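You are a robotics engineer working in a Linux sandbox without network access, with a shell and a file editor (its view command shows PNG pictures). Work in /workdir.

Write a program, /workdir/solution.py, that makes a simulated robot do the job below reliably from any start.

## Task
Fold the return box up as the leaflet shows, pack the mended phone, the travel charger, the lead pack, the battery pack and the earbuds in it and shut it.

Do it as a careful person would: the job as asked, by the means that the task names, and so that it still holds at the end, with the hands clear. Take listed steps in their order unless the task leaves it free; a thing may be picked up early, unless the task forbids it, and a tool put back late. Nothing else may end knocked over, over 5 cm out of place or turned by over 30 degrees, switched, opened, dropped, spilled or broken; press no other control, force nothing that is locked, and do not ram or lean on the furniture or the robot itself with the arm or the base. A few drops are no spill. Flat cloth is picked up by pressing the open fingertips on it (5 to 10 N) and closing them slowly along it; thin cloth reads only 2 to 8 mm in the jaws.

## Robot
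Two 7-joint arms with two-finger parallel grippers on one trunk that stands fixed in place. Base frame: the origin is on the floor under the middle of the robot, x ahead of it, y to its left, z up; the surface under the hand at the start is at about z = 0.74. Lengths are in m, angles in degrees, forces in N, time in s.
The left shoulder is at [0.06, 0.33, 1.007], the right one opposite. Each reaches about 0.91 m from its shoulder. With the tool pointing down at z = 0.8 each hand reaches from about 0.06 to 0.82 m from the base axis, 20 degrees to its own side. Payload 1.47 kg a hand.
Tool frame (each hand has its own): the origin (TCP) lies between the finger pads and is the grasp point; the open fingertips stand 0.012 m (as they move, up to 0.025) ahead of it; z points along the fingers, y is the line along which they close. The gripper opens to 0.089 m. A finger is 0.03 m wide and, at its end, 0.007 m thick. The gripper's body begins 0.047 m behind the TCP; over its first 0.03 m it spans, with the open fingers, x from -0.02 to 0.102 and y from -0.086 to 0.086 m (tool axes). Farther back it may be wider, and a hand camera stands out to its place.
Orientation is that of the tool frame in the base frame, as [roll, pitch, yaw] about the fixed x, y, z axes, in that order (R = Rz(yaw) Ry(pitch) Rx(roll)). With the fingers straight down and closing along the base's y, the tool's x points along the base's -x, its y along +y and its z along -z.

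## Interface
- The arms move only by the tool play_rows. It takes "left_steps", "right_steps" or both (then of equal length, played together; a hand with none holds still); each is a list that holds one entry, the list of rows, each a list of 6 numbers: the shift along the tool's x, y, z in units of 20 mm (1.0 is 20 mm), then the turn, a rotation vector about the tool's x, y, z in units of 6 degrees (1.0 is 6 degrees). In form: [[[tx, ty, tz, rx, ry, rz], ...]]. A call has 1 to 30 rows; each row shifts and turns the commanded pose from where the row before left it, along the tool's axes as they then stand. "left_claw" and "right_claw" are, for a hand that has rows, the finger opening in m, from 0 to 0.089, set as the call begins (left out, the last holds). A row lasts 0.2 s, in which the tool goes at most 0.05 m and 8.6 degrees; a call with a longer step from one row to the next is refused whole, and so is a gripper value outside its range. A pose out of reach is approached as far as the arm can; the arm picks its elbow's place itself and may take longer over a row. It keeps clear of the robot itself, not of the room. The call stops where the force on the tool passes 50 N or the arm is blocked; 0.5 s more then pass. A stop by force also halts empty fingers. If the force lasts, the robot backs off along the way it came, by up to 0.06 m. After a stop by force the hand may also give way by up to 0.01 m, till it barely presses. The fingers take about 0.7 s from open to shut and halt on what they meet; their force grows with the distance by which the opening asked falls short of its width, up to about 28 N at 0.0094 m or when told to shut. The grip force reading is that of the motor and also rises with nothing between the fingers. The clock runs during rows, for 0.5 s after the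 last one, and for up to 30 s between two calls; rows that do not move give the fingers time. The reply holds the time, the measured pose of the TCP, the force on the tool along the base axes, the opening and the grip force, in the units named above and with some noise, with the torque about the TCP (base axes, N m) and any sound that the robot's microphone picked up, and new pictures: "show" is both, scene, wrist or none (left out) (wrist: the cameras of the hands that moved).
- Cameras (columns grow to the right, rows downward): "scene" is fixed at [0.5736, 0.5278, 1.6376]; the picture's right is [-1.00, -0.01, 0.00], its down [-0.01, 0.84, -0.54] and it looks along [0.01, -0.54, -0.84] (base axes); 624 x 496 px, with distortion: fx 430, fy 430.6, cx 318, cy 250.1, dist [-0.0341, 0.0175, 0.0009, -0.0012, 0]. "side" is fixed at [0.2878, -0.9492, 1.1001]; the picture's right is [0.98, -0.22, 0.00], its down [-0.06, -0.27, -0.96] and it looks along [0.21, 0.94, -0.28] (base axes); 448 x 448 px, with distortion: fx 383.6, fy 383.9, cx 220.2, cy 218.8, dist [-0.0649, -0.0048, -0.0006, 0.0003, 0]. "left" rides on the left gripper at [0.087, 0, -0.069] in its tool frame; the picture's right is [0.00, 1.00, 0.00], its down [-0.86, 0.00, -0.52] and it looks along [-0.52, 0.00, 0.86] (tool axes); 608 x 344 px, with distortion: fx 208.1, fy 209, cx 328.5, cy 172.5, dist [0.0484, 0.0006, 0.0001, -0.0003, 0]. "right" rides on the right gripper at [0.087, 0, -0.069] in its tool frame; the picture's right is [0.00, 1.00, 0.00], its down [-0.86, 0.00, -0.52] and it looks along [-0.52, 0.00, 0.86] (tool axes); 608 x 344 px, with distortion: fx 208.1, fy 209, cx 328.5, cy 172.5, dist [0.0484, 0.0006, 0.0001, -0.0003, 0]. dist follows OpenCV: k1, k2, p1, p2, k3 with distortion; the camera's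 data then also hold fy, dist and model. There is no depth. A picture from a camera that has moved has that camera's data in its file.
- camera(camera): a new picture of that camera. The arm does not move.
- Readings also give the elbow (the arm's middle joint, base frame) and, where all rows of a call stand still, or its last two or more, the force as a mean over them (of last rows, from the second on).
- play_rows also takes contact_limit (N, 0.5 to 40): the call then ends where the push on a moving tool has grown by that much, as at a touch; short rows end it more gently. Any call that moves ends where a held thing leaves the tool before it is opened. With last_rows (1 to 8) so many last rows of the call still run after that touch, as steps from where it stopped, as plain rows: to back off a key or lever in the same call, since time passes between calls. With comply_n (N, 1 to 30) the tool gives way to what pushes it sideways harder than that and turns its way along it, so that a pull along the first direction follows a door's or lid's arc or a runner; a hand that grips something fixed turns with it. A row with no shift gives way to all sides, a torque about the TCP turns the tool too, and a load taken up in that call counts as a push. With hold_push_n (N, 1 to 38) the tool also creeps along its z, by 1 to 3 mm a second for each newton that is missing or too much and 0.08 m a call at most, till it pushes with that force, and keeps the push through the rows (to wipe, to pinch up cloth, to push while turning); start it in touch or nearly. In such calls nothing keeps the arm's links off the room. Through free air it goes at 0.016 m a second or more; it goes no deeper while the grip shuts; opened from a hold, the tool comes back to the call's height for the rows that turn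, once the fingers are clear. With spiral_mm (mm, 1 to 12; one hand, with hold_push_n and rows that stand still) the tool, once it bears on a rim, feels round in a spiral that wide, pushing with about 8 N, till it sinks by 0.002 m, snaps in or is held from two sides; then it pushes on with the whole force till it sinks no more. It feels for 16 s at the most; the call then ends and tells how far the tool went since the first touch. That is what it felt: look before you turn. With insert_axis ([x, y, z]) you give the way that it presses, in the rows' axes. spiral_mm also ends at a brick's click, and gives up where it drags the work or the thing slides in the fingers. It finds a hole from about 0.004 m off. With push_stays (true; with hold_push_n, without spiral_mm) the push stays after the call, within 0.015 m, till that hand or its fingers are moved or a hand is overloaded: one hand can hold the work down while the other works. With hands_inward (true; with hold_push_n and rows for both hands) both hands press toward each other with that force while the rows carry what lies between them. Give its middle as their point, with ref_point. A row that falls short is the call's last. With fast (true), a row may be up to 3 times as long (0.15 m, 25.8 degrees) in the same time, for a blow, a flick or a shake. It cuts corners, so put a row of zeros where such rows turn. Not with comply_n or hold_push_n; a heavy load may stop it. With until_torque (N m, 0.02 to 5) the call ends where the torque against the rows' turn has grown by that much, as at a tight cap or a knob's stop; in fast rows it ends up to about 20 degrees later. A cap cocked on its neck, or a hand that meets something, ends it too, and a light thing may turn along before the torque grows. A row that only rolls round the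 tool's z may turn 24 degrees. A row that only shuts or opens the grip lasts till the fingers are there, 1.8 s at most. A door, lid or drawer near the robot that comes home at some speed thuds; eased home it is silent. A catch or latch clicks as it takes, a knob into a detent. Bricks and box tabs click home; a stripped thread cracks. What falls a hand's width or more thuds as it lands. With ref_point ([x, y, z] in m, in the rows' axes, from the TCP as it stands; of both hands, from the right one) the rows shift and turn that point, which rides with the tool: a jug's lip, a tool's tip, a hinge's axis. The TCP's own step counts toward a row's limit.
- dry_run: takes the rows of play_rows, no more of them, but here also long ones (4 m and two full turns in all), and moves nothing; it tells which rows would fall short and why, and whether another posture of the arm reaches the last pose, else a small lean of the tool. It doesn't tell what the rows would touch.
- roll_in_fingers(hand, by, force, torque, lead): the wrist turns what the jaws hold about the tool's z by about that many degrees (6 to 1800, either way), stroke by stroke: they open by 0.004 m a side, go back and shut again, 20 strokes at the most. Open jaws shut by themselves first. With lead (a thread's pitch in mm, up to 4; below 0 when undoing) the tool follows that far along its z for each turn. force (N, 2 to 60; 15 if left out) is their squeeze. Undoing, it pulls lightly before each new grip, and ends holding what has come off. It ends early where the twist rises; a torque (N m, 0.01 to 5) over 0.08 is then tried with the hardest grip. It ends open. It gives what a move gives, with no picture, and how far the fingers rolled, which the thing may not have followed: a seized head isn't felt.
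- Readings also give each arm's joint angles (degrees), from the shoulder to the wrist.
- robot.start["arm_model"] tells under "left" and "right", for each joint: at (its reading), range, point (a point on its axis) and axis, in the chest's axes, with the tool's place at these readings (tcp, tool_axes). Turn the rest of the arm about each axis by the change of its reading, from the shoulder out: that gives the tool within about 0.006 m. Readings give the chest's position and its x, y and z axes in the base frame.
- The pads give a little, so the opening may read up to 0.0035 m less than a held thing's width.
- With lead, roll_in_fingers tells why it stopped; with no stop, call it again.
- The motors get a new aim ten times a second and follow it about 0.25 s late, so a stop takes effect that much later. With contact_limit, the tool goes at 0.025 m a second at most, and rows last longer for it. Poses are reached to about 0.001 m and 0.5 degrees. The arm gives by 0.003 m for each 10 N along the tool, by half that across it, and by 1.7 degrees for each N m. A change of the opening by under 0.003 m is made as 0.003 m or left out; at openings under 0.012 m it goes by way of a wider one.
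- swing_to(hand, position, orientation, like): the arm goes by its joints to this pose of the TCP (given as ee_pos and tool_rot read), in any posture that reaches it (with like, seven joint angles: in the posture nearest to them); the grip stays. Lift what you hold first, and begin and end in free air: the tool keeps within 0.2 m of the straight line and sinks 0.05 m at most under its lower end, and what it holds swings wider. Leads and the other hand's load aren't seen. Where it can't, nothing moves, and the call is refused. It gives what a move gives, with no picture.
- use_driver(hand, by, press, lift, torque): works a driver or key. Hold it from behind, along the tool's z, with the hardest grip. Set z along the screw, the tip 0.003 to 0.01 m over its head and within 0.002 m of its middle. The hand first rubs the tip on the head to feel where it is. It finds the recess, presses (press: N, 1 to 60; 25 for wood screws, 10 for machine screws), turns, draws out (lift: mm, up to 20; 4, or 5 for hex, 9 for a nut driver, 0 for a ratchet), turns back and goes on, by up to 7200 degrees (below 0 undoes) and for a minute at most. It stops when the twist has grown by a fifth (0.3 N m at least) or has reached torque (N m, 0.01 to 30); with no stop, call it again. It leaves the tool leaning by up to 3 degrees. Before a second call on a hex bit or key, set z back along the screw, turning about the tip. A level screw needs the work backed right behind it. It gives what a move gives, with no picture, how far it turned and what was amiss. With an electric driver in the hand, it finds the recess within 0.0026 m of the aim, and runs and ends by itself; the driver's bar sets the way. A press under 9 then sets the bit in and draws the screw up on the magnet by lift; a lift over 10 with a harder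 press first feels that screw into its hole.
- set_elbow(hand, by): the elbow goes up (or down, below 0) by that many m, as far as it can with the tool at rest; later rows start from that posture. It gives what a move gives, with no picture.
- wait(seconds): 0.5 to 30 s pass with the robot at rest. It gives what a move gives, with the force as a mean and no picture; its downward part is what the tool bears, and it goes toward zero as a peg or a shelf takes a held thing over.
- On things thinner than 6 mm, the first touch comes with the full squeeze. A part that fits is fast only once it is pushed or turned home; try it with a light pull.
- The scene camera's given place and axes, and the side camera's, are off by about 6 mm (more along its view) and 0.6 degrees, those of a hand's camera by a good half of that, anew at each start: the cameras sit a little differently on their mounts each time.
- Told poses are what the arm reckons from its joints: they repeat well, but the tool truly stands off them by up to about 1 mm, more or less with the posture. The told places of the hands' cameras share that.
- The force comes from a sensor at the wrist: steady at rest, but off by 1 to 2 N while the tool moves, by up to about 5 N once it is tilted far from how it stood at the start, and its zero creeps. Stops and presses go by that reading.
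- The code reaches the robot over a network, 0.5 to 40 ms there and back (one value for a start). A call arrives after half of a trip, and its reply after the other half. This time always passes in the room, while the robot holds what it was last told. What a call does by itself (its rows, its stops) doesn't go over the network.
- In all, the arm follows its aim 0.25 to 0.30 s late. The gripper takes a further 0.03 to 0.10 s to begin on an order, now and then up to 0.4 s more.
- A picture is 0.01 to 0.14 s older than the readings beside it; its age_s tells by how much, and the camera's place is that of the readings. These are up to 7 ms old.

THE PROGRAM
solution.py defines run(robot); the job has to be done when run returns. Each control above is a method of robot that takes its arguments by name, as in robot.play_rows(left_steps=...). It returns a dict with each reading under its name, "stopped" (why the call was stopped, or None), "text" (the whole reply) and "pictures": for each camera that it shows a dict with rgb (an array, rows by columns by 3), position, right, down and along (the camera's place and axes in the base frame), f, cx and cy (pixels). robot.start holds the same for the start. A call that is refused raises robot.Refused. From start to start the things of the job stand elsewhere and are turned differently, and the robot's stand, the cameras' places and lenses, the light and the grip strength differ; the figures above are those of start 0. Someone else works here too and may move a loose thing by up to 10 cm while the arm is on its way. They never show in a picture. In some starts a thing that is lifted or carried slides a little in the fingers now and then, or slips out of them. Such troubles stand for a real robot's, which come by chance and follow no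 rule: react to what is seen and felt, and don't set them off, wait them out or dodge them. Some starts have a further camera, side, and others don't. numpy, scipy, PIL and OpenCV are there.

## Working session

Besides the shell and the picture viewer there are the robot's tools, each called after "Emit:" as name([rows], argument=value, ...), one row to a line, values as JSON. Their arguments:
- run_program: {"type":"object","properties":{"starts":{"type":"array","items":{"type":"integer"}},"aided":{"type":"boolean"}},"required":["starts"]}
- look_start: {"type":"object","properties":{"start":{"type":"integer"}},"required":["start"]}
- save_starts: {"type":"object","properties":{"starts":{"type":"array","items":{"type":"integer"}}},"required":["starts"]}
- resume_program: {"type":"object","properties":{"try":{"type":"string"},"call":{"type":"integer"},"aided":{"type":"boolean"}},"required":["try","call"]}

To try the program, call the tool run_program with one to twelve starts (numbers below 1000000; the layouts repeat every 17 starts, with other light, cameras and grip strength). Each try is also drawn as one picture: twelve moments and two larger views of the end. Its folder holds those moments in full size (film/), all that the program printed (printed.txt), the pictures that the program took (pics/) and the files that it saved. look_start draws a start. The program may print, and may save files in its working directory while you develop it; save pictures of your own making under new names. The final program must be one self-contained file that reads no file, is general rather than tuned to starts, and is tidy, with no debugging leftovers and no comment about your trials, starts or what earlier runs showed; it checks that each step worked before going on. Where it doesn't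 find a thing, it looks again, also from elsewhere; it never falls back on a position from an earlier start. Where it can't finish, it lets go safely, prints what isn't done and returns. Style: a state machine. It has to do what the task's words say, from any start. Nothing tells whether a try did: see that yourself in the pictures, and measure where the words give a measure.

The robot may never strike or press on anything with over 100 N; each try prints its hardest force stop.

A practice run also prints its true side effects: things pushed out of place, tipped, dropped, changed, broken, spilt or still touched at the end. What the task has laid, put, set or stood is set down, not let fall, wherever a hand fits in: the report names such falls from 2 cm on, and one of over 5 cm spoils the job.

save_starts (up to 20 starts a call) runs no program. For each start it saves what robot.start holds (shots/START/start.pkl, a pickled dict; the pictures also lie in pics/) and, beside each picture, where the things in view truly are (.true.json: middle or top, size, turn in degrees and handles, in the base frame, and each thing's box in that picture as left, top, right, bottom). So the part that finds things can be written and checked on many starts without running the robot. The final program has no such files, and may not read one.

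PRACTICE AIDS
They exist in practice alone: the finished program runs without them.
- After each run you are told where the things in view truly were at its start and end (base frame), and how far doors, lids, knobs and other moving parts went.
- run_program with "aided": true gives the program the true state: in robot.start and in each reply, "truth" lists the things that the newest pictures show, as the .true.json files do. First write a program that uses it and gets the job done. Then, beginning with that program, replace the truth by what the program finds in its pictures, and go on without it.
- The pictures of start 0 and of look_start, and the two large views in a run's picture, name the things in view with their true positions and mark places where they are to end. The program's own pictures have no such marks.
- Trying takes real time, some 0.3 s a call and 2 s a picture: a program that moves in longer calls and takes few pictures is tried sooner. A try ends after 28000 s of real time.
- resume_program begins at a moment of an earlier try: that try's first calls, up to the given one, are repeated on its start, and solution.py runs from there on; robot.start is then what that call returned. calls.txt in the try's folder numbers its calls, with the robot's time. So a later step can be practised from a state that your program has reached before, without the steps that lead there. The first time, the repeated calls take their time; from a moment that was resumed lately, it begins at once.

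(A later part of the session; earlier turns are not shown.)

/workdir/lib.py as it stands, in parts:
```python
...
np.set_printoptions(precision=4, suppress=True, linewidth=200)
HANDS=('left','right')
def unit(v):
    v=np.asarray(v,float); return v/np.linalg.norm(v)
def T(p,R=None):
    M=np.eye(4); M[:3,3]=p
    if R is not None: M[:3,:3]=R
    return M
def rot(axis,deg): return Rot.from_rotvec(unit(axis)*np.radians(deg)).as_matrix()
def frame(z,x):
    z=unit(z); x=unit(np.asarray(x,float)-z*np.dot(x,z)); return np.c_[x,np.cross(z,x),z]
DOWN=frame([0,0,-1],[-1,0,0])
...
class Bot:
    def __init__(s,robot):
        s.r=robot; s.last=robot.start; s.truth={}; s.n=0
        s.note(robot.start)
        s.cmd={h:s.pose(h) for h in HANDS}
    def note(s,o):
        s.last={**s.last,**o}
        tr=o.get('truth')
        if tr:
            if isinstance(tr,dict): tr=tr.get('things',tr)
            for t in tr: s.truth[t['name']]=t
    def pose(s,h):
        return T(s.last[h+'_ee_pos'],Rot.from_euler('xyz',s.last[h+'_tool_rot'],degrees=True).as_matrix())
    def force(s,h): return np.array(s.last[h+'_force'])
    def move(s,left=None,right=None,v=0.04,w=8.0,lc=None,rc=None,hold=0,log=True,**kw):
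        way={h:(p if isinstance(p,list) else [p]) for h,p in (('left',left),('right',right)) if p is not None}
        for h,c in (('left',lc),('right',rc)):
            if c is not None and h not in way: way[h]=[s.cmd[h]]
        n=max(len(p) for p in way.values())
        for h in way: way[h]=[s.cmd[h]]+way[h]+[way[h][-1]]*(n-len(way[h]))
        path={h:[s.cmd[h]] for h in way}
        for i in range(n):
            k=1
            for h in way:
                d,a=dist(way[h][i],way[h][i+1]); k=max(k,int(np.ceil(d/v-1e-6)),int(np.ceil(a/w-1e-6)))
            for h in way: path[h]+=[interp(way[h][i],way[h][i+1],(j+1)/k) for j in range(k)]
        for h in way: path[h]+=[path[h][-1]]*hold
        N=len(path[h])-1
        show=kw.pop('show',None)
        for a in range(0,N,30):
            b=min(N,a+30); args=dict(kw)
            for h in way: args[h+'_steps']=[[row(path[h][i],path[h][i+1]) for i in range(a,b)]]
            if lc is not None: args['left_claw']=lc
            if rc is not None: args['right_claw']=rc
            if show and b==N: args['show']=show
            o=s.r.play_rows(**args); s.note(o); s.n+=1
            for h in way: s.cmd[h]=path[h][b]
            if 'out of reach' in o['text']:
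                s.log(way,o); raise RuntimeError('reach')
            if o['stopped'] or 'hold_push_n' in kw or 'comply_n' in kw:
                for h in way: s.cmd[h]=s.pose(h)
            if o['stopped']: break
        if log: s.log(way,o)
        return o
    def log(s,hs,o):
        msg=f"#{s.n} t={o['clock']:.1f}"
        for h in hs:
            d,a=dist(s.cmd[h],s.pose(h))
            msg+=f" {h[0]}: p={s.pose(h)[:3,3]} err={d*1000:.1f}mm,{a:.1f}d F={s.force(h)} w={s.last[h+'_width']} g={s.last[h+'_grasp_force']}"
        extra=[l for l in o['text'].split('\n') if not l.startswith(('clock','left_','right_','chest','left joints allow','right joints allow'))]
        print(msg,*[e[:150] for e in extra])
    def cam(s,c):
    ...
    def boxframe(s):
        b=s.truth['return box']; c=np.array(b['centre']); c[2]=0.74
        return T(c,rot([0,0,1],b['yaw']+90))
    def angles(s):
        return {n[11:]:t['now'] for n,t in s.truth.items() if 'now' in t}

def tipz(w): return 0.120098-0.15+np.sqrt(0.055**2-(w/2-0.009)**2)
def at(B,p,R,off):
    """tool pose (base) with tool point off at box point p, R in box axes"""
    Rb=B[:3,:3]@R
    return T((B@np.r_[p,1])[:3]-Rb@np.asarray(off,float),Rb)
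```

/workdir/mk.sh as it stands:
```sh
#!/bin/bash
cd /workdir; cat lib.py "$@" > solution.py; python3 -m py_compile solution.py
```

```bash
cd /workdir; ls -lt --time-style=full-iso runs | head -4; for d in $(ls -d runs/* | tail -2); do cat $d/printed.txt; done
```

```text
total 16
drwxr-xr-x 4 agent agent 4096 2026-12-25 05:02:21.647255757 +0000 004_start15
drwxr-xr-x 4 agent agent 4096 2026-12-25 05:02:19.279255671 +0000 004_start3
drwxr-xr-x 4 agent agent 4096 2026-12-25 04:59:53.191250332 +0000 003_start3
#1 t=3.4 l: p=[0.5327 0.1007 0.8137] err=0.2mm,0.1d F=[0.1 0.1 0.3] w=0.0 g=20.3 r: p=[ 0.4685 -0.1564  0.8143] err=0.9mm,0.3d F=[ 0.2  0.6 -0.1] w=0.0 g=22.4
#2 t=4.4 l: p=[0.5328 0.1013 0.7714] err=0.9mm,0.1d F=[ 0.   0.  -0.1] w=0.0 g=20.2 r: p=[ 0.4679 -0.1561  0.7712] err=1.0mm,0.3d F=[-0.2  0.4  0.2] w=0.0 g=22.6
#3 t=6.2 l: p=[0.5332 0.1009 0.7671] err=3.5mm,0.1d F=[-2.2  1.   6.9] w=0.0 g=20.2
#4 t=7.8 r: p=[ 0.4678 -0.1562  0.7642] err=0.0mm,0.0d F=[-0.2  0.   1. ] w=0.0 g=22.6 stopped in row 6 (right hand): the force on the tool changed by as much as was asked; the commanded pose now lies on the row's line, as far along as t
[-0.0009 -0.1688 -0.0001  1.    ]
#5 t=8.5 r: p=[ 0.4697 -0.152   0.7652] err=0.7mm,0.5d F=[0.3 0.5 0.3] w=0.0 g=22.8
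     [ 0.0001 -0.1645  0.0007] {} [0.514, 0.021, 0.741] -104.0 [0.  0.  1.6]
#6 t=9.2 r: p=[ 0.4713 -0.1478  0.7654] err=0.7mm,0.5d F=[-0.4  0.3  0.2] w=0.0 g=23.0
     [ 0.0006 -0.1601  0.0009] {} [0.514, 0.021, 0.741] -104.0 [-0.3  0.   1.4]
#7 t=10.0 r: p=[ 0.4712 -0.1463  0.7654] err=0.4mm,0.5d F=[-0.1  0.4  0.3] w=0.0 g=22.9
     [ 0.0001 -0.1586  0.0009] {} [0.514, 0.021, 0.741] -104.0 [ 0.  -0.2  1.6]
#8 t=10.7 r: p=[ 0.4715 -0.1449  0.7654] err=0.4mm,0.5d F=[-0.6 -1.3  1.2] w=0.0 g=22.8
     [ 0.0001 -0.1572  0.0009] {} [0.514, 0.022, 0.741] -105.0 [0.3 0.5 1.5]
#9 t=11.4 r: p=[ 0.4713 -0.1447  0.7676] err=0.2mm,0.5d F=[-0.1 -0.3 -0.1] w=0.0 g=22.2
     [-0.0001 -0.157   0.0031] {'right side': 1.2} [0.514, 0.022, 0.741] -105.0 [0.4 1.  1.5]
#10 t=12.1 r: p=[ 0.4721 -0.1435  0.7698] err=1.3mm,0.5d F=[-0.1  0.2  0. ] w=0.0 g=22.7
     [ 0.0003 -0.1556  0.0053] {'right side': 1.0} [0.514, 0.022, 0.741] -105.0 [0.6 0.7 1.7]
#11 t=13.0 r: p=[ 0.4717 -0.144   0.7728] err=0.3mm,0.4d F=[ 0.1  0.2 -0.1] w=0.0 g=22.3
     [ 0.0001 -0.1562  0.0083] {'right side': 1.0} [0.514, 0.022, 0.741] -105.0 [0.3 0.8 1.8]
#12 t=14.2 r: p=[ 0.4727 -0.1421  0.7812] err=0.9mm,0.5d F=[-0.1  0.  -0.2] w=0.0 g=22.9
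     [ 0.0006 -0.1542  0.0167] {'right side': 1.0} [0.514, 0.022, 0.741] -105.0 [0.1 0.4 1.6]
#13 t=15.3 r: p=[ 0.4732 -0.1385  0.7882] err=0.7mm,0.5d F=[0.1 0.1 0.1] w=0.0 g=22.7
     [ 0.0002 -0.1505  0.0237] {'right side': 1.0} [0.514, 0.022, 0.741] -105.0 [0.  0.7 1.5]
#14 t=16.4 r: p=[ 0.4743 -0.134   0.7947] err=0.8mm,0.4d F=[0.  0.5 0. ] w=0.0 g=22.5
     [ 0.0002 -0.1459  0.0302] {'right side': 1.0} [0.514, 0.022, 0.741] -105.0 [0.5 0.5 1.3]
#1 t=2.2 l: p=[0.4944 0.0891 0.8126] err=1.1mm,0.2d F=[ 0.1 -0.3  0. ] w=0.0 g=17.2 r: p=[ 0.4809 -0.1706  0.8128] err=0.5mm,0.2d F=[0.2 0.  0.1] w=0.0 g=11.9
#2 t=3.1 l: p=[0.4948 0.0883 0.7713] err=0.8mm,0.2d F=[ 0.  -0.1 -0.1] w=0.0 g=16.9 r: p=[ 0.4805 -0.1698  0.7698] err=0.6mm,0.1d F=[ 0.5  0.1 -0.5] w=0.0 g=12.1
#3 t=4.9 l: p=[0.4946 0.0887 0.7668] err=3.2mm,0.2d F=[-3.   1.3  7.2] w=0.0 g=17.2
#4 t=6.4 r: p=[ 0.4805 -0.1706  0.7647] err=0.0mm,0.0d F=[0.1 0.  0. ] w=0.0 g=11.8 stopped in row 5 (right hand): the force on the tool changed by as much as was asked; the commanded pose now lies on the row's line, as far along as t
[-0.0002 -0.1683  0.0016  1.    ]
#5 t=7.2 r: p=[ 0.4812 -0.1672  0.7661] err=0.5mm,0.1d F=[0.1 0.  0. ] w=0.0 g=12.2
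     [ 0.0003 -0.1649  0.003 ] {} [0.49, 0.008, 0.741] -93.0 [-0.3 -0.2  1.7]
#6 t=8.0 r: p=[ 0.4817 -0.1618  0.7661] err=0.8mm,0.0d F=[ 0.1 -0.2  0. ] w=0.0 g=12.1
     [ 0.0006 -0.1595  0.003 ] {} [0.49, 0.008, 0.741] -93.0 [-0.4 -0.2  1.7]
#7 t=8.8 r: p=[ 0.4806 -0.1605  0.766 ] err=0.6mm,0.1d F=[ 0.1  0.  -0.1] w=0.0 g=12.2
     [-0.0006 -0.1582  0.0029] {} [0.49, 0.008, 0.741] -93.0 [-0.2 -0.1  1.8]
#8 t=9.5 r: p=[ 0.4811 -0.1595  0.7663] err=0.5mm,0.0d F=[ 0.2  0.  -0.1] w=0.0 g=11.6
     [-0.0001 -0.1572  0.0032] {} [0.49, 0.008, 0.741] -93.0 [-0.4 -0.2  1.9]
#9 t=10.3 r: p=[ 0.4812 -0.1586  0.7684] err=0.7mm,0.1d F=[0.1 0.  0. ] w=0.0 g=12.1
     [-0.0001 -0.1563  0.0053] {} [0.49, 0.008, 0.741] -93.0 [-0.2 -0.2  1.7]
#10 t=11.1 r: p=[ 0.481  -0.1587  0.7702] err=0.6mm,0.1d F=[ 0.2  0.  -0.1] w=0.0 g=12.1
     [-0.0003 -0.1564  0.0071] {} [0.49, 0.008, 0.741] -93.0 [-0.2 -0.2  1.6]
#11 t=12.1 r: p=[ 0.4811 -0.1586  0.7736] err=0.2mm,0.0d F=[0.2 0.1 0. ] w=0.0 g=11.4
     [-0.0002 -0.1563  0.0105] {} [0.49, 0.008, 0.741] -93.0 [-0.5 -0.1  1.8]
#12 t=13.3 r: p=[ 0.4812 -0.1563  0.7815] err=0.3mm,0.0d F=[ 0.1 -0.1  0.1] w=0.0 g=11.8
     [-0.0002 -0.154   0.0184] {} [0.49, 0.008, 0.741] -93.0 [ 0.  -0.2  1.8]
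#13 t=14.4 r: p=[ 0.4817 -0.1526  0.7883] err=0.7mm,0.0d F=[0.1 0.1 0. ] w=0.0 g=11.8
     [ 0.0001 -0.1503  0.0252] {} [0.49, 0.008, 0.741] -93.0 [-0.3 -0.1  1.8]
#14 t=15.6 r: p=[ 0.4811 -0.148   0.7951] err=1.0mm,0.1d F=[ 0.2  0.  -0.1] w=0.0 g=12.4
     [-0.0008 -0.1457  0.032 ] {} [0.49, 0.008, 0.741] -93.0 [-0.1 -0.1  1.8]
```

```bash
cd /workdir; python3 - <<'E'
s=open('lib.py').read()
s=s.replace("HANDS=('left','right')","""HANDS=('left','right')
_LOG=[]
def say(*a):
    with open('log.txt','a') as f: print(*a,file=f)
""")
s=s.replace("print(msg,*[e[:150] for e in extra])","say(msg,*[e[:110] for e in extra],s.state())")
s=s.replace("""msg+=f" {h[0]}: p={s.pose(h)[:3,3]} err={d*1000:.1f}mm,{a:.1f}d F={s.force(h)} w={s.last[h+'_width']} g={s.last[h+'_grasp_force']}\"""",
"""p=(np.linalg.inv(s.B)@s.pose(h)@[0,0,tipz(s.last[h+'_width']),1])[:3]*1000; F=s.B[:3,:3].T@s.force(h)
            msg+=f" {h[0].upper()}({p[0]:.1f},{p[1]:.1f},{p[2]:.1f}) e{d*1000:.1f} F({F[0]:.1f},{F[1]:.1f},{F[2]:.1f}) w{s.last[h+'_width']*1000:.0f}\"""")
s=s.replace("""        s.cmd={h:s.pose(h) for h in HANDS}
""","""        s.cmd={h:s.pose(h) for h in HANDS}
        s.B=s.boxframe() if 'return box' in s.truth else np.eye(4)
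    def state(s):
        if 'return box' not in s.truth: return ''
        ab=lambda k:''.join(w[0] for w in k.split()).upper()
        D=np.linalg.inv(s.B)@s.boxframe(); b=s.truth['return box']
        return '| '+' '.join(f"{ab(k)}={v:.0f}" for k,v in s.angles().items() if abs(v)>0.5)+f" box({D[0,3]*1000:.0f},{D[1,3]*1000:.0f},{np.degrees(np.arctan2(D[1,0],D[0,0])):.0f},t{b['tilt']})"
""")
s=s.replace("""        b=s.truth['return box']; c=np.array(b['centre']); c[2]=0.74
        return T(c,rot([0,0,1],b['yaw']+90))""","""        b=s.truth['return box']; c=np.array(b['centre']); c[2]=0.74
        return T(c,rot([0,0,1],(b['yaw']+180)%180-90))""")
s=s.replace("if log: s.log(way,o)","if log: s.log(HANDS if log==2 else way,o)")
s=s.replace("hold=0,log=True","hold=0,log=2")
open('lib.py','w').write(s)
E
cat > exp/e2.py <<'E'
def run(robot):
    b=Bot(robot)
    B=b.B
    yaw=b.truth['return box']['yaw']
    tip=[0,0,tipz(0)]
    RL=frame([0,-0.25,-1],[-1,-0.1,0])
    if yaw==-93:   # shut, back of the finger, leaning out
        RR=frame([0,0.1,-1],[-1,0,0]); w=0; e=[0,0.006,tipz(0)]; z0=0.0016
    elif yaw==-100:  # open, pad
        RR=frame([0,-0.1,-1],[-1,0,0]); w=0.04; e=[0,-0.02,tipz(w)]; z0=0.0005
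        RR=frame([0,0.03,-1],[-1,0,0]); RR=rot([1,0,0],8)@DOWN
    else:          # shut, narrow side, upright
        RR=frame([0,0,-1],[0,1,0]); w=0; e=[0.016,0,tipz(0)]; z0=0.0005
    b.move(left=at(B,[0,0.075,0.05],RL,tip),right=at(B,[0,-0.168,0.05],RR,e),lc=0,rc=w)
    b.move(left=at(B,[0,0.075,0.005],RL,tip),right=at(B,[0,-0.165,0.005],RR,e))
    b.move(left=b.cmd['left'],hold=6,hold_push_n=20,push_stays=True)
    b.move(right=at(B,[0,-0.162,z0],RR,e),show='wrist')
    for v in (-0.158,-0.156,-0.155):
        b.move(right=at(B,[0,v,z0],RR,e))
    for a in (3,6,10,20,30,40):
        r=0.0435
        b.move(right=at(B,[0,-0.1115-r*np.cos(np.radians(a)),z0+r*np.sin(np.radians(a))],RR,e),v=0.003,show='wrist' if a in (20,) else 'none')
    if w==0:
      for v,z in ((-0.140,0.02),(-0.13,0.025),(-0.12,0.03),(-0.11,0.03),(-0.10,0.03),(-0.09,0.028),(-0.10,0.03),(-0.11,0.03),(-0.12,0.03),(-0.14,0.03)):
        b.move(right=at(B,[0,v,z],RR,e),v=0.01,hold=2)
E
./mk.sh exp/e2.py
```

```text
(no output)
```

Emit:
run_program(starts=[3,15,4], aided=true)

```text
start 3: the program ran to its end; ended at 27 s after 23 calls; force stops 0; side effects: px box is still touched; picture: runs/005_start3/film.png
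truly, at the start (base frame, m): return box middle [0.49, 0.008, 0.741], turned -93.0 degrees; mended phone middle [0.486, 0.217, 0.748], turned 61.0 degrees; return box inside top [0.491, 0.008, 0.743], turned -93.0 degrees; travel charger middle [0.617, 0.27, 0.751], turned -141.0 degrees; lead pack middle [0.46, -0.296, 0.75], turned -52.0 degrees; battery pack middle [0.602, -0.211, 0.748], turned 92.0 degrees; earbuds middle [0.601, -0.31, 0.751], turned -92.0 degrees; return box left front ear middle [0.41, 0.148, 0.741], turned to -0.0 degrees (shut 90.0, open 0.0); return box left side middle [0.498, 0.143, 0.741], turned to 0.0 degrees (shut 90.0, open 0.0); return box front wall middle [0.405, 0.013, 0.741], turned to -0.0 degrees (shut 90.0, open 0.0); return box right front ear middle [0.395, -0.122, 0.741], turned to -0.0 degrees (shut 90.0, open 0.0); return box wall top middle [0.378, 0.014, 0.741], turned to -0.0 degrees (shut 90.0, open 0.0); return box right side middle [0.482, -0.127, 0.741], turned to 0.0 degrees (shut 90.0, open 0.0); return box left back ear middle [0.582, 0.138, 0.741], turned to 0.0 degrees (shut 90.0, open 0.0); return box inner wall middle [0.351, 0.016, 0.741], turned to -0.0 degrees (shut 90.0, open 0.0); return box back wall middle [0.575, 0.003, 0.741], turned to -0.0 degrees (shut 90.0, open 0.0)
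truly, at the end (base frame, m): return box middle [0.492, 0.005, 0.741], turned -93.0 degrees; mended phone middle [0.486, 0.217, 0.748], turned 61.0 degrees; return box inside top [0.494, 0.005, 0.743], turned -93.0 degrees; travel charger middle [0.617, 0.27, 0.751], turned -141.0 degrees; lead pack middle [0.46, -0.296, 0.75], turned -52.0 degrees; battery pack middle [0.602, -0.211, 0.748], turned 92.0 degrees; earbuds middle [0.601, -0.31, 0.751], turned -92.0 degrees; return box right side middle [0.484, -0.13, 0.742], turned to 0.0 degrees (shut 90.0, open 0.0); return box left side middle [0.5, 0.14, 0.741], turned to 0.1 degrees (shut 90.0, open 0.0); return box right back ear middle [0.569, -0.134, 0.742], turned to 0.1 degrees (shut 90.0, open 0.0); return box right front ear middle [0.397, -0.124, 0.742], turned to 0.0 degrees (shut 90.0, open 0.0); return box left back ear middle [0.585, 0.135, 0.742], turned to 0.1 degrees (shut 90.0, open 0.0); return box left front ear middle [0.413, 0.145, 0.742], turned to 0.0 degrees (shut 90.0, open 0.0); return box back wall middle [0.577, 0.0, 0.741], turned to 0.1 degrees (shut 90.0, open 0.0); return box front wall middle [0.407, 0.01, 0.742], turned to 0.0 degrees (shut 90.0, open 0.0); return box wall top middle [0.38, 0.012, 0.742], turned to -0.0 degrees (shut 90.0, open 0.0)
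truly, parts that move: return box left front ear turns from 90 (shut) to 0 (open) degrees: -0 at the start, -0 to -0 on the way, 0 at the end; return box left side turns from 90 (shut) to 0 (open) degrees: 0 at the start, 0 to 0.1 on the way, 0.1 at the end; return box front wall turns from 90 (shut) to 0 (open) degrees: -0 at the start, -0 to -0 on the way, 0 at the end; return box right front ear turns from 90 (shut) to 0 (open) degrees: -0 at the start, -0 to -0 on the way, 0 at the end; return box wall top turns from 90 (shut) to 0 (open) degrees: -0 at the start, -0 to -0 on the way, -0 at the end; return box right side turns from 90 (shut) to 0 (open) degrees: 0 at the start, 0 to 0 on the way, 0 at the end; return box left back ear turns from 90 (shut) to 0 (open) degrees: 0 at the start, 0 to 0.1 on the way, 0.1 at the end; return box inner wall turns from 90 (shut) to 0 (open) degrees: -0 at the start, -0 to -0 on the way, -0 at the end

start 15: the program ran to its end; ended at 27 s after 23 calls; force stops 0; side effects: px box is still touched; picture: runs/005_start15/film.png
truly, at the start (base frame, m): return box middle [0.513, 0.022, 0.741], turned -104.0 degrees; mended phone middle [0.46, 0.274, 0.748], turned 76.0 degrees; return box inside top [0.515, 0.021, 0.743], turned -104.0 degrees; travel charger middle [0.59, 0.218, 0.751], turned 82.0 degrees; lead pack middle [0.48, -0.278, 0.75], turned -96.0 degrees; battery pack middle [0.609, -0.32, 0.748], turned -118.0 degrees; earbuds middle [0.558, -0.21, 0.751], turned 178.0 degrees; return box right back ear middle [0.562, -0.13, 0.741], turned to 0.0 degrees (shut 90.0, open 0.0); return box right side middle [0.48, -0.109, 0.741], turned to 0.0 degrees (shut 90.0, open 0.0);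 return box left front ear middle [0.462, 0.174, 0.741], turned to -0.0 degrees (shut 90.0, open 0.0); return box right lid wing middle [0.645, -0.141, 0.741], turned to 0.0 degrees (shut 90.0, open 0.0); return box right front ear middle [0.395, -0.087, 0.741], turned to -0.0 degrees (shut 90.0, open 0.0); return box left side middle [0.547, 0.153, 0.741], turned to 0.0 degrees (shut 90.0, open 0.0); return box inner wall middle [0.379, 0.056, 0.741], turned to -0.0 degrees (shut 90.0, open 0.0); return box wall top middle [0.405, 0.05, 0.741], turned to -0.0 degrees (shut 90.0, open 0.0); return box front wall middle [0.431, 0.043, 0.741], turned to -0.0 degrees (shut 90.0, open 0.0)
truly, at the end (base frame, m): return box middle [0.516, 0.019, 0.741], turned -104.0 degrees; mended phone middle [0.46, 0.274, 0.748], turned 76.0 degrees; return box inside top [0.518, 0.019, 0.743], turned -104.0 degrees; travel charger middle [0.59, 0.218, 0.751], turned 82.0 degrees; lead pack middle [0.48, -0.278, 0.75], turned -96.0 degrees; battery pack middle [0.609, -0.32, 0.748], turned -118.0 degrees; earbuds middle [0.558, -0.21, 0.751], turned 178.0 degrees; return box right side middle [0.482, -0.112, 0.742], turned to 0.2 degrees (shut 90.0, open 0.0); return box left side middle [0.55, 0.15, 0.741], turned to 0.1 degrees (shut 90.0, open 0.0); return box right front ear middle [0.398, -0.09, 0.742], turned to -0.0 degrees (shut 90.0, open 0.0); return box left back ear middle [0.632, 0.129, 0.742], turned to 0.1 degrees (shut 90.0, open 0.0); return box left front ear middle [0.465, 0.172, 0.742], turned to 0.0 degrees (shut 90.0, open 0.0); return box right back ear middle [0.564, -0.133, 0.742], turned to 0.0 degrees (shut 90.0, open 0.0); return box front wall middle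 [0.434, 0.041, 0.742], turned to 0.0 degrees (shut 90.0, open 0.0); return box back wall middle [0.599, -0.002, 0.741], turned to 0.1 degrees (shut 90.0, open 0.0); return box wall top middle [0.408, 0.047, 0.742], turned to -0.0 degrees (shut 90.0, open 0.0)
truly, parts that move: return box right back ear turns from 90 (shut) to 0 (open) degrees: 0 at the start, 0 to 0 on the way, 0 at the end; return box right side turns from 90 (shut) to 0 (open) degrees: 0 at the start, 0 to 6.7 on the way, 0.2 at the end; return box left front ear turns from 90 (shut) to 0 (open) degrees: -0 at the start, -0 to -0 on the way, 0 at the end; return box right lid wing turns from 90 (shut) to 0 (open) degrees: 0 at the start, 0 to 0 on the way, 0 at the end; return box right front ear turns from 90 (shut) to 0 (open) degrees: -0 at the start, -0 to -0 on the way, -0 at the end; return box left side turns from 90 (shut) to 0 (open) degrees: 0 at the start, 0 to 0.1 on the way, 0.1 at the end; return box inner wall turns from 90 (shut) to 0 (open) degrees: -0 at the start, -0 to -0 on the way, -0 at the end; return box wall top turns from 90 (shut) to 0 (open) degrees: -0 at the start, -0 to -0 on the way, -0 at the end

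start 4: the program ran to its end; ended at 14 s after 13 calls; force stops 0; side effects: px box is still touched; picture: runs/005_start4/film.png
truly, at the start (base frame, m): return box middle [0.527, -0.004, 0.741], turned -100.0 degrees; mended phone middle [0.358, 0.249, 0.748], turned -172.0 degrees; return box inside top [0.529, -0.004, 0.743], turned -100.0 degrees; travel charger middle [0.483, 0.274, 0.751], turned 145.0 degrees; lead pack middle [0.342, -0.242, 0.75], turned 78.0 degrees; battery pack middle [0.353, -0.144, 0.748], turned -74.0 degrees; earbuds middle [0.473, -0.319, 0.751], turned 159.0 degrees; return box left front ear middle [0.465, 0.144, 0.741], turned to -0.0 degrees (shut 90.0, open 0.0); return box right front ear middle [0.417, -0.121, 0.741], turned to -0.0 degrees (shut 90.0, open 0.0); return box left side middle [0.551, 0.129, 0.741], turned to 0.0 degrees (shut 90.0, open 0.0); return box right side middle [0.503, -0.137, 0.741], turned to 0.0 degrees (shut 90.0, open 0.0); return box inner wall middle [0.391, 0.021, 0.741], turned to -0.0 degrees (shut 90.0, open 0.0); return box wall top middle [0.417, 0.016, 0.741], turned to -0.0 degrees (shut 90.0, open 0.0); return box front wall middle [0.444, 0.011, 0.741], turned to -0.0 degrees (shut 90.0, open 0.0); return box right back ear middle [0.587, -0.152, 0.741], turned to 0.0 degrees (shut 90.0, open 0.0); return box left back ear middle [0.635, 0.114, 0.741], turned to 0.0 degrees (shut 90.0, open 0.0)
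truly, at the end (base frame, m): return box middle [0.528, -0.004, 0.741], turned -100.0 degrees; mended phone middle [0.358, 0.249, 0.748], turned -172.0 degrees; return box inside top [0.529, -0.005, 0.743], turned -100.0 degrees; travel charger middle [0.483, 0.274, 0.751], turned 145.0 degrees; lead pack middle [0.342, -0.242, 0.75], turned 78.0 degrees; battery pack middle [0.353, -0.144, 0.748], turned -74.0 degrees; earbuds middle [0.473, -0.319, 0.751], turned 159.0 degrees; return box right side middle [0.504, -0.137, 0.742], turned to 0.0 degrees (shut 90.0, open 0.0); return box left side middle [0.552, 0.129, 0.741], turned to 0.1 degrees (shut 90.0, open 0.0); return box right back ear middle [0.587, -0.152, 0.741], turned to 0.0 degrees (shut 90.0, open 0.0); return box right front ear middle [0.418, -0.122, 0.742], turned to 0.0 degrees (shut 90.0, open 0.0); return box left back ear middle [0.635, 0.113, 0.742], turned to 0.1 degrees (shut 90.0, open 0.0); return box left front ear middle [0.466, 0.144, 0.742], turned to 0.0 degrees (shut 90.0, open 0.0); return box back wall middle [0.612, -0.019, 0.741], turned to 0.1 degrees (shut 90.0, open 0.0); return box front wall middle [0.444, 0.011, 0.742], turned to 0.0 degrees (shut 90.0, open 0.0); return box wall top middle [0.417, 0.016, 0.742], turned to -0.0 degrees (shut 90.0, open 0.0)
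truly, parts that move: return box left front ear turns from 90 (shut) to 0 (open) degrees: -0 at the start, -0 to -0 on the way, 0 at the end; return box right front ear turns from 90 (shut) to 0 (open) degrees: -0 at the start, -0 to -0 on the way, 0 at the end; return box left side turns from 90 (shut) to 0 (open) degrees: 0 at the start, 0 to 0.1 on the way, 0.1 at the end; return box right side turns from 90 (shut) to 0 (open) degrees: 0 at the start, 0 to 7.4 on the way, 0 at the end; return box inner wall turns from 90 (shut) to 0 (open) degrees: -0 at the start, -0 to -0 on the way, -0 at the end; return box wall top turns from 90 (shut) to 0 (open) degrees: -0 at the start, -0 to -0 on the way, -0 at the end; return box front wall turns from 90 (shut) to 0 (open) degrees: -0 at the start, -0 to -0 on the way, 0 at the end; return box right back ear turns from 90 (shut) to 0 (open) degrees: 0 at the start, 0 to 0 on the way, 0 at the end
```

```bash
cd /workdir; for d in $(ls -d runs/* | tail -3); do echo $d; cat $d/log.txt; done
```

```text
runs/005_start15
#1 t=3.4 L(0.5,75.3,49.7) e0.7 F(0.1,0.2,0.3) w0 R(-0.1,-184.9,50.5) e1.1 F(0.0,0.6,-0.1) w0 |  box(0,0,0,t0)
#2 t=4.3 L(0.5,74.9,5.0) e0.6 F(0.1,0.0,-0.1) w0 R(-0.2,-181.2,5.2) e0.4 F(-0.1,0.3,0.3) w0 |  box(0,0,0,t0)
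#3 t=6.2 L(2.1,74.0,2.9) e0.0 F(-7.3,3.5,19.2) w0 R(-1.0,-181.2,5.6) e1.1 F(0.2,0.3,0.3) w0 |  box(2,-1,0,t0)
#4 t=6.9 L(2.2,74.0,2.9) e0.1 F(-7.2,3.5,19.0) w0 R(-1.0,-178.5,1.0) e1.2 F(-0.2,-0.1,0.2) w0 |  box(2,-1,0,t0)
#5 t=7.7 L(2.4,73.9,2.9) e0.2 F(-7.0,3.3,18.9) w0 R(-1.1,-174.1,1.2) e1.3 F(-0.1,-0.2,0.0) w0 |  box(2,-1,0,t0)
#6 t=8.4 L(2.4,73.9,2.9) e0.2 F(-6.9,3.3,18.5) w0 R(-0.9,-174.3,0.4) e2.5 F(-0.9,-3.0,1.3) w0 |  box(2,-1,0,t0)
#7 t=9.1 L(2.5,73.8,2.9) e0.4 F(-6.6,3.3,18.4) w0 R(-0.8,-174.3,0.5) e3.3 F(-1.3,-4.7,1.9) w0 |  box(3,-1,0,t0)
#8 t=9.8 L(2.5,73.8,2.9) e0.4 F(-6.8,3.3,18.7) w0 R(-0.9,-174.2,2.0) e3.3 F(-0.3,-4.1,-0.6) w0 | RS=2 box(3,-1,0,t0)
#9 t=10.6 L(2.6,73.9,2.9) e0.4 F(-6.4,3.1,18.4) w0 R(-0.8,-174.0,4.0) e3.3 F(-0.2,-3.7,-0.7) w0 | RS=4 box(3,-1,0,t0)
#10 t=11.5 L(2.6,73.9,2.9) e0.4 F(-6.4,3.3,18.5) w0 R(-0.5,-173.8,7.7) e3.4 F(-0.0,-3.7,-0.6) w0 | RS=7 box(3,-1,0,t0)
#11 t=12.6 L(2.7,73.9,2.9) e0.5 F(-6.5,3.7,20.2) w0 R(-0.5,-168.5,16.3) e1.1 F(-0.3,0.4,0.0) w0 |  box(3,-1,0,t0)
#12 t=13.7 L(2.8,73.7,3.0) e0.6 F(-6.1,3.9,19.9) w0 R(-0.7,-165.1,22.8) e0.8 F(0.2,0.1,0.4) w0 |  box(3,-1,0,t0)
#13 t=14.8 L(3.0,73.9,3.0) e0.8 F(-5.9,3.5,19.5) w0 R(-0.4,-160.6,29.3) e1.0 F(-0.3,0.3,0.2) w0 |  box(3,-1,0,t0)
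#14 t=16.0 L(3.0,73.8,3.0) e0.9 F(-6.2,3.9,19.7) w0 R(-0.9,-156.5,20.3) e1.1 F(-0.1,0.2,0.1) w0 |  box(3,-1,0,t0)
#15 t=17.3 L(3.2,73.8,3.0) e0.9 F(-5.7,3.6,19.4) w0 R(-0.8,-146.3,25.5) e1.0 F(-0.4,0.3,0.3) w0 |  box(3,-1,0,t0)
#16 t=18.6 L(3.2,73.7,3.0) e1.0 F(-5.6,3.7,19.5) w0 R(-1.2,-136.6,30.4) e1.3 F(0.1,0.1,0.1) w0 |  box(3,-1,0,t0)
#17 t=19.7 L(3.3,73.7,3.0) e1.1 F(-5.4,3.6,19.5) w0 R(-0.6,-126.1,30.5) e0.8 F(-0.2,0.4,0.2) w0 |  box(4,-2,0,t0)
#18 t=20.9 L(3.3,73.6,3.0) e1.1 F(-5.6,3.4,19.4) w0 R(-1.4,-116.0,30.1) e1.4 F(-0.3,0.2,0.5) w0 |  box(4,-2,0,t0)
#19 t=22.2 L(3.4,73.7,3.0) e1.2 F(-5.2,3.5,19.2) w0 R(-0.6,-106.1,28.2) e0.6 F(-0.0,0.1,0.0) w0 |  box(4,-2,0,t0)
#20 t=23.5 L(3.5,73.6,3.0) e1.3 F(-4.8,3.5,19.3) w0 R(-0.9,-116.6,30.4) e1.1 F(-0.0,0.2,0.2) w0 |  box(4,-2,0,t0)
#21 t=24.6 L(3.6,73.6,3.0) e1.3 F(-5.2,3.0,19.3) w0 R(-1.1,-126.2,29.9) e1.0 F(-0.4,0.1,0.0) w0 |  box(4,-2,0,t0)
#22 t=25.7 L(3.6,73.5,3.0) e1.4 F(-4.6,3.3,19.0) w0 R(-0.9,-135.9,30.3) e0.9 F(0.0,0.3,0.0) w0 |  box(4,-2,0,t0)
#23 t=27.1 L(3.6,73.5,3.0) e1.4 F(-5.1,3.5,19.2) w0 R(-1.3,-156.3,30.4) e1.3 F(0.0,0.3,-0.2) w0 |  box(4,-2,0,t0)
runs/005_start3
#1 t=2.0 L(0.3,75.4,49.6) e0.6 F(0.2,0.2,0.2) w0 R(0.2,-174.1,50.2) e0.8 F(-0.3,0.8,0.0) w0 |  box(0,0,-0,t0)
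#2 t=3.1 L(0.5,74.7,5.1) e0.6 F(0.0,0.0,-0.1) w0 R(-0.4,-170.9,4.4) e0.3 F(0.1,-0.2,0.1) w0 |  box(0,0,-0,t0)
#3 t=5.1 L(2.8,72.6,2.7) e0.0 F(-5.8,5.4,18.8) w0 R(-0.6,-171.0,4.9) e0.8 F(0.1,-0.2,0.1) w0 |  box(2,-2,-0,t0)
#4 t=5.9 L(2.8,72.5,2.7) e0.1 F(-5.7,5.5,18.9) w0 R(-0.3,-167.5,1.7) e0.9 F(0.2,-0.1,-0.1) w0 |  box(2,-2,-0,t0)
#5 t=6.7 L(2.9,72.4,2.7) e0.2 F(-5.4,5.2,18.4) w0 R(-0.2,-163.8,2.6) e1.6 F(-0.1,-1.1,1.8) w0 |  box(2,-2,-0,t0)
#6 t=7.4 L(2.9,72.4,2.7) e0.2 F(-5.2,5.3,18.5) w0 R(0.1,-161.7,2.8) e1.8 F(-0.1,-1.1,2.6) w0 |  box(2,-2,-0,t0)
#7 t=8.2 L(2.9,72.4,2.7) e0.2 F(-5.1,5.1,18.2) w0 R(0.2,-161.4,2.9) e1.9 F(-0.5,-2.0,3.6) w0 |  box(2,-2,-0,t0)
#8 t=9.0 L(3.0,72.4,2.7) e0.3 F(-5.3,5.2,18.4) w0 R(-0.4,-161.1,3.6) e0.6 F(0.0,0.0,-0.1) w0 |  box(2,-2,-0,t0)
#9 t=9.8 L(3.0,72.3,2.7) e0.4 F(-5.2,5.1,18.2) w0 R(-0.1,-160.4,6.3) e0.8 F(0.2,0.0,0.1) w0 |  box(2,-2,-0,t0)
#10 t=10.8 L(3.1,72.3,2.7) e0.4 F(-5.1,5.0,18.4) w0 R(-0.7,-160.1,9.1) e0.9 F(0.1,-0.1,-0.2) w0 |  box(2,-2,-0,t0)
#11 t=11.9 L(3.1,72.2,2.7) e0.5 F(-5.1,4.9,18.4) w0 R(-0.3,-158.5,16.1) e0.4 F(-0.0,0.1,0.2) w0 |  box(2,-2,-0,t0)
#12 t=13.1 L(3.2,72.2,2.7) e0.6 F(-4.7,4.9,18.0) w0 R(-0.3,-154.8,23.6) e0.9 F(0.2,-0.1,0.1) w0 |  box(2,-2,-0,t0)
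#13 t=14.3 L(3.2,72.1,2.7) e0.6 F(-4.5,4.6,17.8) w0 R(-0.4,-150.7,29.7) e0.8 F(0.4,0.1,0.1) w0 |  box(2,-2,-0,t0)
#14 t=15.7 L(3.2,72.1,2.7) e0.6 F(-5.1,4.0,19.5) w0 R(-0.1,-145.9,19.9) e0.5 F(0.1,0.0,-0.1) w0 |  box(2,-2,-0,t0)
#15 t=17.1 L(3.3,72.1,2.7) e0.7 F(-5.1,4.0,19.4) w0 R(0.2,-135.8,25.0) e0.6 F(0.1,0.1,0.2) w0 |  box(2,-2,-0,t0)
#16 t=18.4 L(3.2,72.0,3.0) e0.7 F(-4.9,3.9,19.5) w0 R(-0.8,-126.3,30.4) e1.3 F(0.2,0.0,0.1) w0 |  box(2,-2,-0,t0)
#17 t=19.6 L(3.3,72.0,3.0) e0.8 F(-4.9,3.9,19.4) w0 R(-0.1,-115.7,29.7) e0.4 F(0.1,0.0,0.1) w0 |  box(2,-2,-0,t0)
#18 t=20.8 L(3.3,72.0,3.0) e0.8 F(-4.7,3.9,19.2) w0 R(-0.6,-105.6,29.9) e0.9 F(0.2,-0.1,-0.1) w0 |  box(2,-2,-0,t0)
#19 t=22.2 L(3.3,71.9,3.0) e0.9 F(-4.7,3.7,19.2) w0 R(-0.5,-96.1,28.4) e1.1 F(0.2,0.0,0.1) w0 |  box(2,-3,-0,t0)
#20 t=23.6 L(3.4,71.9,3.0) e0.9 F(-4.6,3.6,19.2) w0 R(-0.7,-105.9,30.4) e1.2 F(0.3,0.1,0.0) w0 |  box(2,-3,-0,t0)
#21 t=24.7 L(3.4,71.8,3.0) e1.0 F(-5.1,4.0,19.6) w0 R(-0.6,-116.2,30.1) e0.9 F(0.2,0.2,0.0) w0 |  box(2,-3,-0,t0)
#22 t=25.9 L(3.5,71.8,3.0) e1.0 F(-5.0,3.8,19.5) w0 R(-0.7,-125.8,30.6) e1.4 F(0.1,0.0,-0.1) w0 |  box(2,-3,-0,t0)
#23 t=27.3 L(3.5,71.8,3.0) e1.0 F(-4.7,3.7,19.0) w0 R(-0.2,-146.1,30.2) e0.8 F(0.1,0.0,0.0) w0 |  box(2,-3,-0,t0)
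runs/005_start4
#1 t=2.1 L(-0.1,75.2,50.1) e0.1 F(-0.3,0.0,0.2) w0 R(0.8,-148.6,53.4) e1.0 F(0.5,-0.0,-0.2) w40 |  box(0,0,0,t0)
#2 t=3.0 L(0.4,74.9,5.1) e0.5 F(0.1,0.3,0.8) w0 R(0.5,-144.8,8.1) e0.7 F(0.1,0.4,0.2) w40 |  box(0,0,0,t0)
#3 t=5.0 L(2.2,73.7,3.1) e0.0 F(-8.4,4.7,19.8) w0 R(0.1,-144.9,8.5) e0.7 F(0.4,0.2,0.2) w40 |  box(1,0,0,t0)
#4 t=5.7 L(2.2,73.7,3.1) e0.0 F(-8.2,4.7,19.2) w0 R(-0.0,-142.2,4.1) e0.8 F(-0.0,0.2,0.9) w40 |  box(1,0,0,t0)
#5 t=6.4 L(2.3,73.6,3.1) e0.1 F(-8.9,5.0,19.6) w0 R(0.7,-138.7,3.9) e1.0 F(0.0,-0.6,2.2) w40 |  box(1,0,0,t0)
#6 t=7.2 L(2.3,73.6,3.1) e0.1 F(-8.5,4.6,19.5) w0 R(-0.3,-137.5,3.8) e1.4 F(0.6,-2.4,0.1) w41 |  box(1,0,0,t0)
#7 t=7.9 L(2.3,73.6,3.1) e0.1 F(-8.3,4.6,19.4) w0 R(-0.2,-137.3,3.8) e2.1 F(0.3,-3.6,0.5) w41 |  box(1,0,0,t0)
#8 t=8.6 L(2.4,73.6,3.1) e0.2 F(-8.5,4.6,19.3) w0 R(-0.4,-137.2,5.4) e2.1 F(0.9,-3.8,-0.3) w41 | RS=2 box(1,0,0,t0)
#9 t=9.4 L(2.4,73.6,3.1) e0.2 F(-8.6,4.7,19.8) w0 R(-0.4,-137.0,7.0) e2.2 F(1.4,-3.6,-0.7) w41 | RS=4 box(1,0,0,t0)
#10 t=10.3 L(2.4,73.6,3.1) e0.2 F(-8.5,4.5,19.8) w0 R(-0.4,-136.7,10.1) e2.3 F(1.2,-4.4,-1.4) w41 | RS=7 box(1,0,0,t0)
#11 t=11.4 L(2.4,73.5,3.1) e0.3 F(-8.1,4.7,19.1) w0 R(0.1,-132.5,18.4) e0.2 F(0.6,0.1,0.0) w40 |  box(1,0,0,t0)
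#12 t=12.7 L(2.4,73.5,3.1) e0.3 F(-8.2,4.5,19.3) w0 R(0.3,-129.5,25.6) e0.6 F(0.3,0.1,-0.3) w40 |  box(1,0,0,t0)
#13 t=13.8 L(2.5,73.6,3.1) e0.4 F(-8.0,4.5,19.3) w0 R(-0.1,-124.8,31.7) e0.5 F(0.5,0.1,0.1) w40 |  box(1,0,0,t0)
```

```bash
cd /workdir; cat > exp/e3.py <<'E'
def run(robot):
    b=Bot(robot)
    B=b.B
    yaw=b.truth['return box']['yaw']
    tip=[0,0,tipz(0)]
    RL=frame([0,-0.25,-1],[-1,-0.1,0])
    RR=frame([0,0,-1],[0,1,0]); w=0; e=[0.015,0,tipz(0)]; z0=0.0
    b.move(left=at(B,[0,0.085,0.05],RL,tip),right=at(B,[0,-0.168,0.05],RR,e),lc=0,rc=w,log=0)
    b.move(left=at(B,[0,0.085,0.005],RL,tip),right=at(B,[0,-0.165,0.005],RR,e),log=0)
    b.move(left=b.cmd['left'],hold=6,hold_push_n=20,push_stays=True,insert_axis=list(RL.T@[0,0,-1]))
    b.move(right=at(B,[0,-0.163,z0],RR,e),show='wrist')
    r=0.043
    b.move(right=at(B,[0,-0.1115-r,z0],RR,e))
    b.move(right=[at(B,[0,-0.1115-r*np.cos(np.radians(a)),z0+r*np.sin(np.radians(a))],RR,e) for a in (5,12,20,28,36,44)])
    b.move(right=at(B,[0,-0.17,0.02],RR,e),hold=3)
    say('push')
    b.move(right=at(B,[0,-0.165,0.002],RR,e),log=0)
    b.move(right=[at(B,[0,v,z],RR,e) for v,z in ((-0.157,0.002),(-0.15,0.008),(-0.143,0.015),(-0.135,0.02))],v=0.005,hold=2)
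    b.move(right=at(B,[0,-0.165,0.015],RR,e),hold=3,v=0.01)
    for v,z in ((-0.125,0.025),(-0.112,0.03),(-0.16,0.03),(-0.10,0.03),(-0.16,0.03),(-0.09,0.025),(-0.15,0.03),(-0.08,0.02),(-0.15,0.03),(-0.075,0.012),(-0.15,0.03)):
        b.move(right=at(B,[0,v,z],RR,e),v=0.01,hold=3)
    for i in range(3):
        b.note(robot.wait(seconds=3+i*4)); say(b.state())
E
./mk.sh exp/e3.py
```

```text
(no output)
```

Emit:
run_program(starts=[3], aided=true)

```text
start 3: the program ran to its end; ended at 66 s after 24 calls; force stops 0; side effects: px box is still touched; picture: runs/006_start3/film.png
truly, at the start (base frame, m): return box middle [0.49, 0.008, 0.741], turned -93.0 degrees; mended phone middle [0.486, 0.217, 0.748], turned 61.0 degrees; return box inside top [0.491, 0.008, 0.743], turned -93.0 degrees; travel charger middle [0.617, 0.27, 0.751], turned -141.0 degrees; lead pack middle [0.46, -0.296, 0.75], turned -52.0 degrees; battery pack middle [0.602, -0.211, 0.748], turned 92.0 degrees; earbuds middle [0.601, -0.31, 0.751], turned -92.0 degrees; return box left front ear middle [0.41, 0.148, 0.741], turned to -0.0 degrees (shut 90.0, open 0.0); return box left side middle [0.498, 0.143, 0.741], turned to 0.0 degrees (shut 90.0, open 0.0); return box front wall middle [0.405, 0.013, 0.741], turned to -0.0 degrees (shut 90.0, open 0.0); return box right front ear middle [0.395, -0.122, 0.741], turned to -0.0 degrees (shut 90.0, open 0.0); return box wall top middle [0.378, 0.014, 0.741], turned to -0.0 degrees (shut 90.0, open 0.0); return box right side middle [0.482, -0.127, 0.741], turned to 0.0 degrees (shut 90.0, open 0.0); return box left back ear middle [0.582, 0.138, 0.741], turned to 0.0 degrees (shut 90.0, open 0.0); return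 box inner wall middle [0.351, 0.016, 0.741], turned to -0.0 degrees (shut 90.0, open 0.0); return box back wall middle [0.575, 0.003, 0.741], turned to -0.0 degrees (shut 90.0, open 0.0)
truly, at the end (base frame, m): return box middle [0.493, 0.006, 0.741], turned -93.0 degrees; mended phone middle [0.486, 0.217, 0.748], turned 61.0 degrees; return box inside top [0.494, 0.006, 0.743], turned -93.0 degrees; travel charger middle [0.617, 0.27, 0.751], turned -141.0 degrees; lead pack middle [0.46, -0.296, 0.75], turned -52.0 degrees; battery pack middle [0.602, -0.211, 0.748], turned 92.0 degrees; earbuds middle [0.601, -0.31, 0.751], turned -92.0 degrees; return box left side middle [0.501, 0.141, 0.742], turned to 0.1 degrees (shut 90.0, open 0.0); return box right side middle [0.485, -0.129, 0.742], turned to 0.0 degrees (shut 90.0, open 0.0); return box left back ear middle [0.585, 0.136, 0.742], turned to 0.1 degrees (shut 90.0, open 0.0); return box left front ear middle [0.414, 0.146, 0.742], turned to 0.0 degrees (shut 90.0, open 0.0); return box right back ear middle [0.569, -0.133, 0.742], turned to 0.1 degrees (shut 90.0, open 0.0); return box right front ear middle [0.397, -0.123, 0.742], turned to -0.0 degrees (shut 90.0, open 0.0); return box front wall middle [0.408, 0.012, 0.742], turned to 0.0 degrees (shut 90.0, open 0.0); return box back wall middle [0.578, 0.001, 0.741], turned to 0.1 degrees (shut 90.0, open 0.0); return box wall top middle [0.381, 0.013, 0.742], turned to -0.0 degrees (shut 90.0, open 0.0)
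truly, parts that move: return box left front ear turns from 90 (shut) to 0 (open) degrees: -0 at the start, -0 to -0 on the way, 0 at the end; return box left side turns from 90 (shut) to 0 (open) degrees: 0 at the start, 0 to 0.1 on the way, 0.1 at the end; return box front wall turns from 90 (shut) to 0 (open) degrees: -0 at the start, -0 to -0 on the way, 0 at the end; return box right front ear turns from 90 (shut) to 0 (open) degrees: -0 at the start, -0 to -0 on the way, -0 at the end; return box wall top turns from 90 (shut) to 0 (open) degrees: -0 at the start, -0 to -0 on the way, -0 at the end; return box right side turns from 90 (shut) to 0 (open) degrees: 0 at the start, 0 to 0 on the way, 0 at the end; return box left back ear turns from 90 (shut) to 0 (open) degrees: 0 at the start, 0 to 0.1 on the way, 0.1 at the end; return box inner wall turns from 90 (shut) to 0 (open) degrees: -0 at the start, -0 to -0 on the way, -0 at the end
```

```bash
cd /workdir; for d in $(ls -d runs/* | tail -1); do echo $d; cat $d/log.txt; done
```

```text
runs/006_start3
#3 t=6.2 L(1.3,84.3,2.9) e0.0 F(-6.0,3.0,19.6) w0 R(-0.8,-179.8,5.9) e1.2 F(-0.0,0.1,0.1) w0 |  box(1,-1,-0,t0)
#4 t=7.0 L(1.4,84.2,2.9) e0.1 F(-6.0,3.0,19.4) w0 R(-0.5,-178.0,1.0) e1.2 F(0.1,-0.1,0.1) w0 |  box(1,-1,-0,t0)
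#5 t=7.8 L(1.5,84.3,2.9) e0.2 F(-6.0,3.4,19.5) w0 R(-0.4,-173.3,1.1) e3.9 F(-0.2,-6.1,1.5) w0 |  box(1,-1,-0,t0)
#6 t=9.6 L(1.6,84.3,2.9) e0.3 F(-6.0,3.0,19.3) w0 R(-0.4,-157.2,30.6) e0.9 F(-0.2,-0.0,0.1) w0 |  box(1,-1,-0,t0)
#7 t=10.9 L(1.6,84.2,2.9) e0.3 F(-6.0,2.9,19.3) w0 R(-0.6,-184.5,20.3) e0.8 F(0.1,0.1,0.1) w0 |  box(1,-1,-0,t0)
push
#9 t=14.4 L(1.8,84.2,2.9) e0.5 F(-5.6,2.8,18.9) w0 R(-0.3,-150.0,21.0) e1.1 F(0.1,-0.1,0.0) w0 |  box(1,-1,-0,t0)
#10 t=16.4 L(1.9,84.1,2.9) e0.6 F(-5.4,2.7,18.7) w0 R(-0.6,-180.0,16.1) e1.3 F(-0.0,0.3,0.0) w0 |  box(1,-1,-0,t0)
#11 t=18.6 L(2.0,84.0,2.9) e0.8 F(-6.9,3.4,21.0) w0 R(-0.5,-139.7,25.8) e1.0 F(0.1,0.0,0.1) w0 |  box(2,-1,-0,t0)
#12 t=20.2 L(2.1,84.0,2.9) e0.9 F(-6.6,3.2,21.1) w0 R(-0.3,-127.3,31.1) e1.2 F(0.1,-0.1,0.1) w0 |  box(2,-1,-0,t0)
#13 t=22.4 L(2.2,83.9,2.9) e1.0 F(-6.4,3.4,20.9) w0 R(-0.7,-174.8,30.6) e0.9 F(0.1,0.0,0.1) w0 |  box(2,-1,-0,t0)
#14 t=24.8 L(2.3,83.9,2.9) e1.1 F(-6.2,3.2,20.8) w0 R(-1.0,-115.2,31.3) e1.7 F(0.1,0.0,0.0) w0 |  box(2,-1,-0,t0)
#15 t=27.1 L(2.4,83.8,2.9) e1.2 F(-5.9,3.0,20.7) w0 R(-0.8,-174.8,30.8) e1.1 F(0.0,0.0,-0.1) w0 |  box(2,-1,-0,t0)
#16 t=29.9 L(2.7,83.7,2.8) e1.5 F(-5.9,2.9,20.6) w0 R(-0.4,-105.0,26.1) e1.2 F(0.0,0.0,0.2) w0 |  box(2,-1,-0,t0)
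#17 t=32.5 L(2.8,83.7,2.8) e1.6 F(-5.4,2.7,20.4) w0 R(-0.3,-165.4,31.1) e1.2 F(0.2,0.2,-0.1) w0 |  box(2,-1,-0,t0)
#18 t=35.3 L(3.0,83.6,2.8) e1.7 F(-5.3,2.7,20.2) w0 R(-0.3,-95.8,21.7) e2.0 F(0.1,0.0,0.1) w0 |  box(2,-1,-0,t0)
#19 t=38.0 L(3.1,83.7,2.8) e1.8 F(-5.2,2.6,20.1) w0 R(-0.4,-165.8,30.7) e1.2 F(0.1,0.2,0.0) w0 |  box(2,-1,-0,t0)
#20 t=40.8 L(3.2,83.6,2.8) e2.0 F(-4.8,2.3,19.9) w0 R(-0.6,-90.1,13.0) e1.2 F(0.2,0.0,-0.1) w0 |  box(2,-1,-0,t0)
#21 t=43.6 L(3.3,83.6,2.8) e2.1 F(-4.7,2.5,19.9) w0 R(-0.7,-165.5,31.2) e1.5 F(0.2,0.1,0.0) w0 |  box(2,-1,-0,t0)
|  box(2,-1,-0,t0)
|  box(3,-2,-0,t0)
|  box(3,-2,-0,t0)
```

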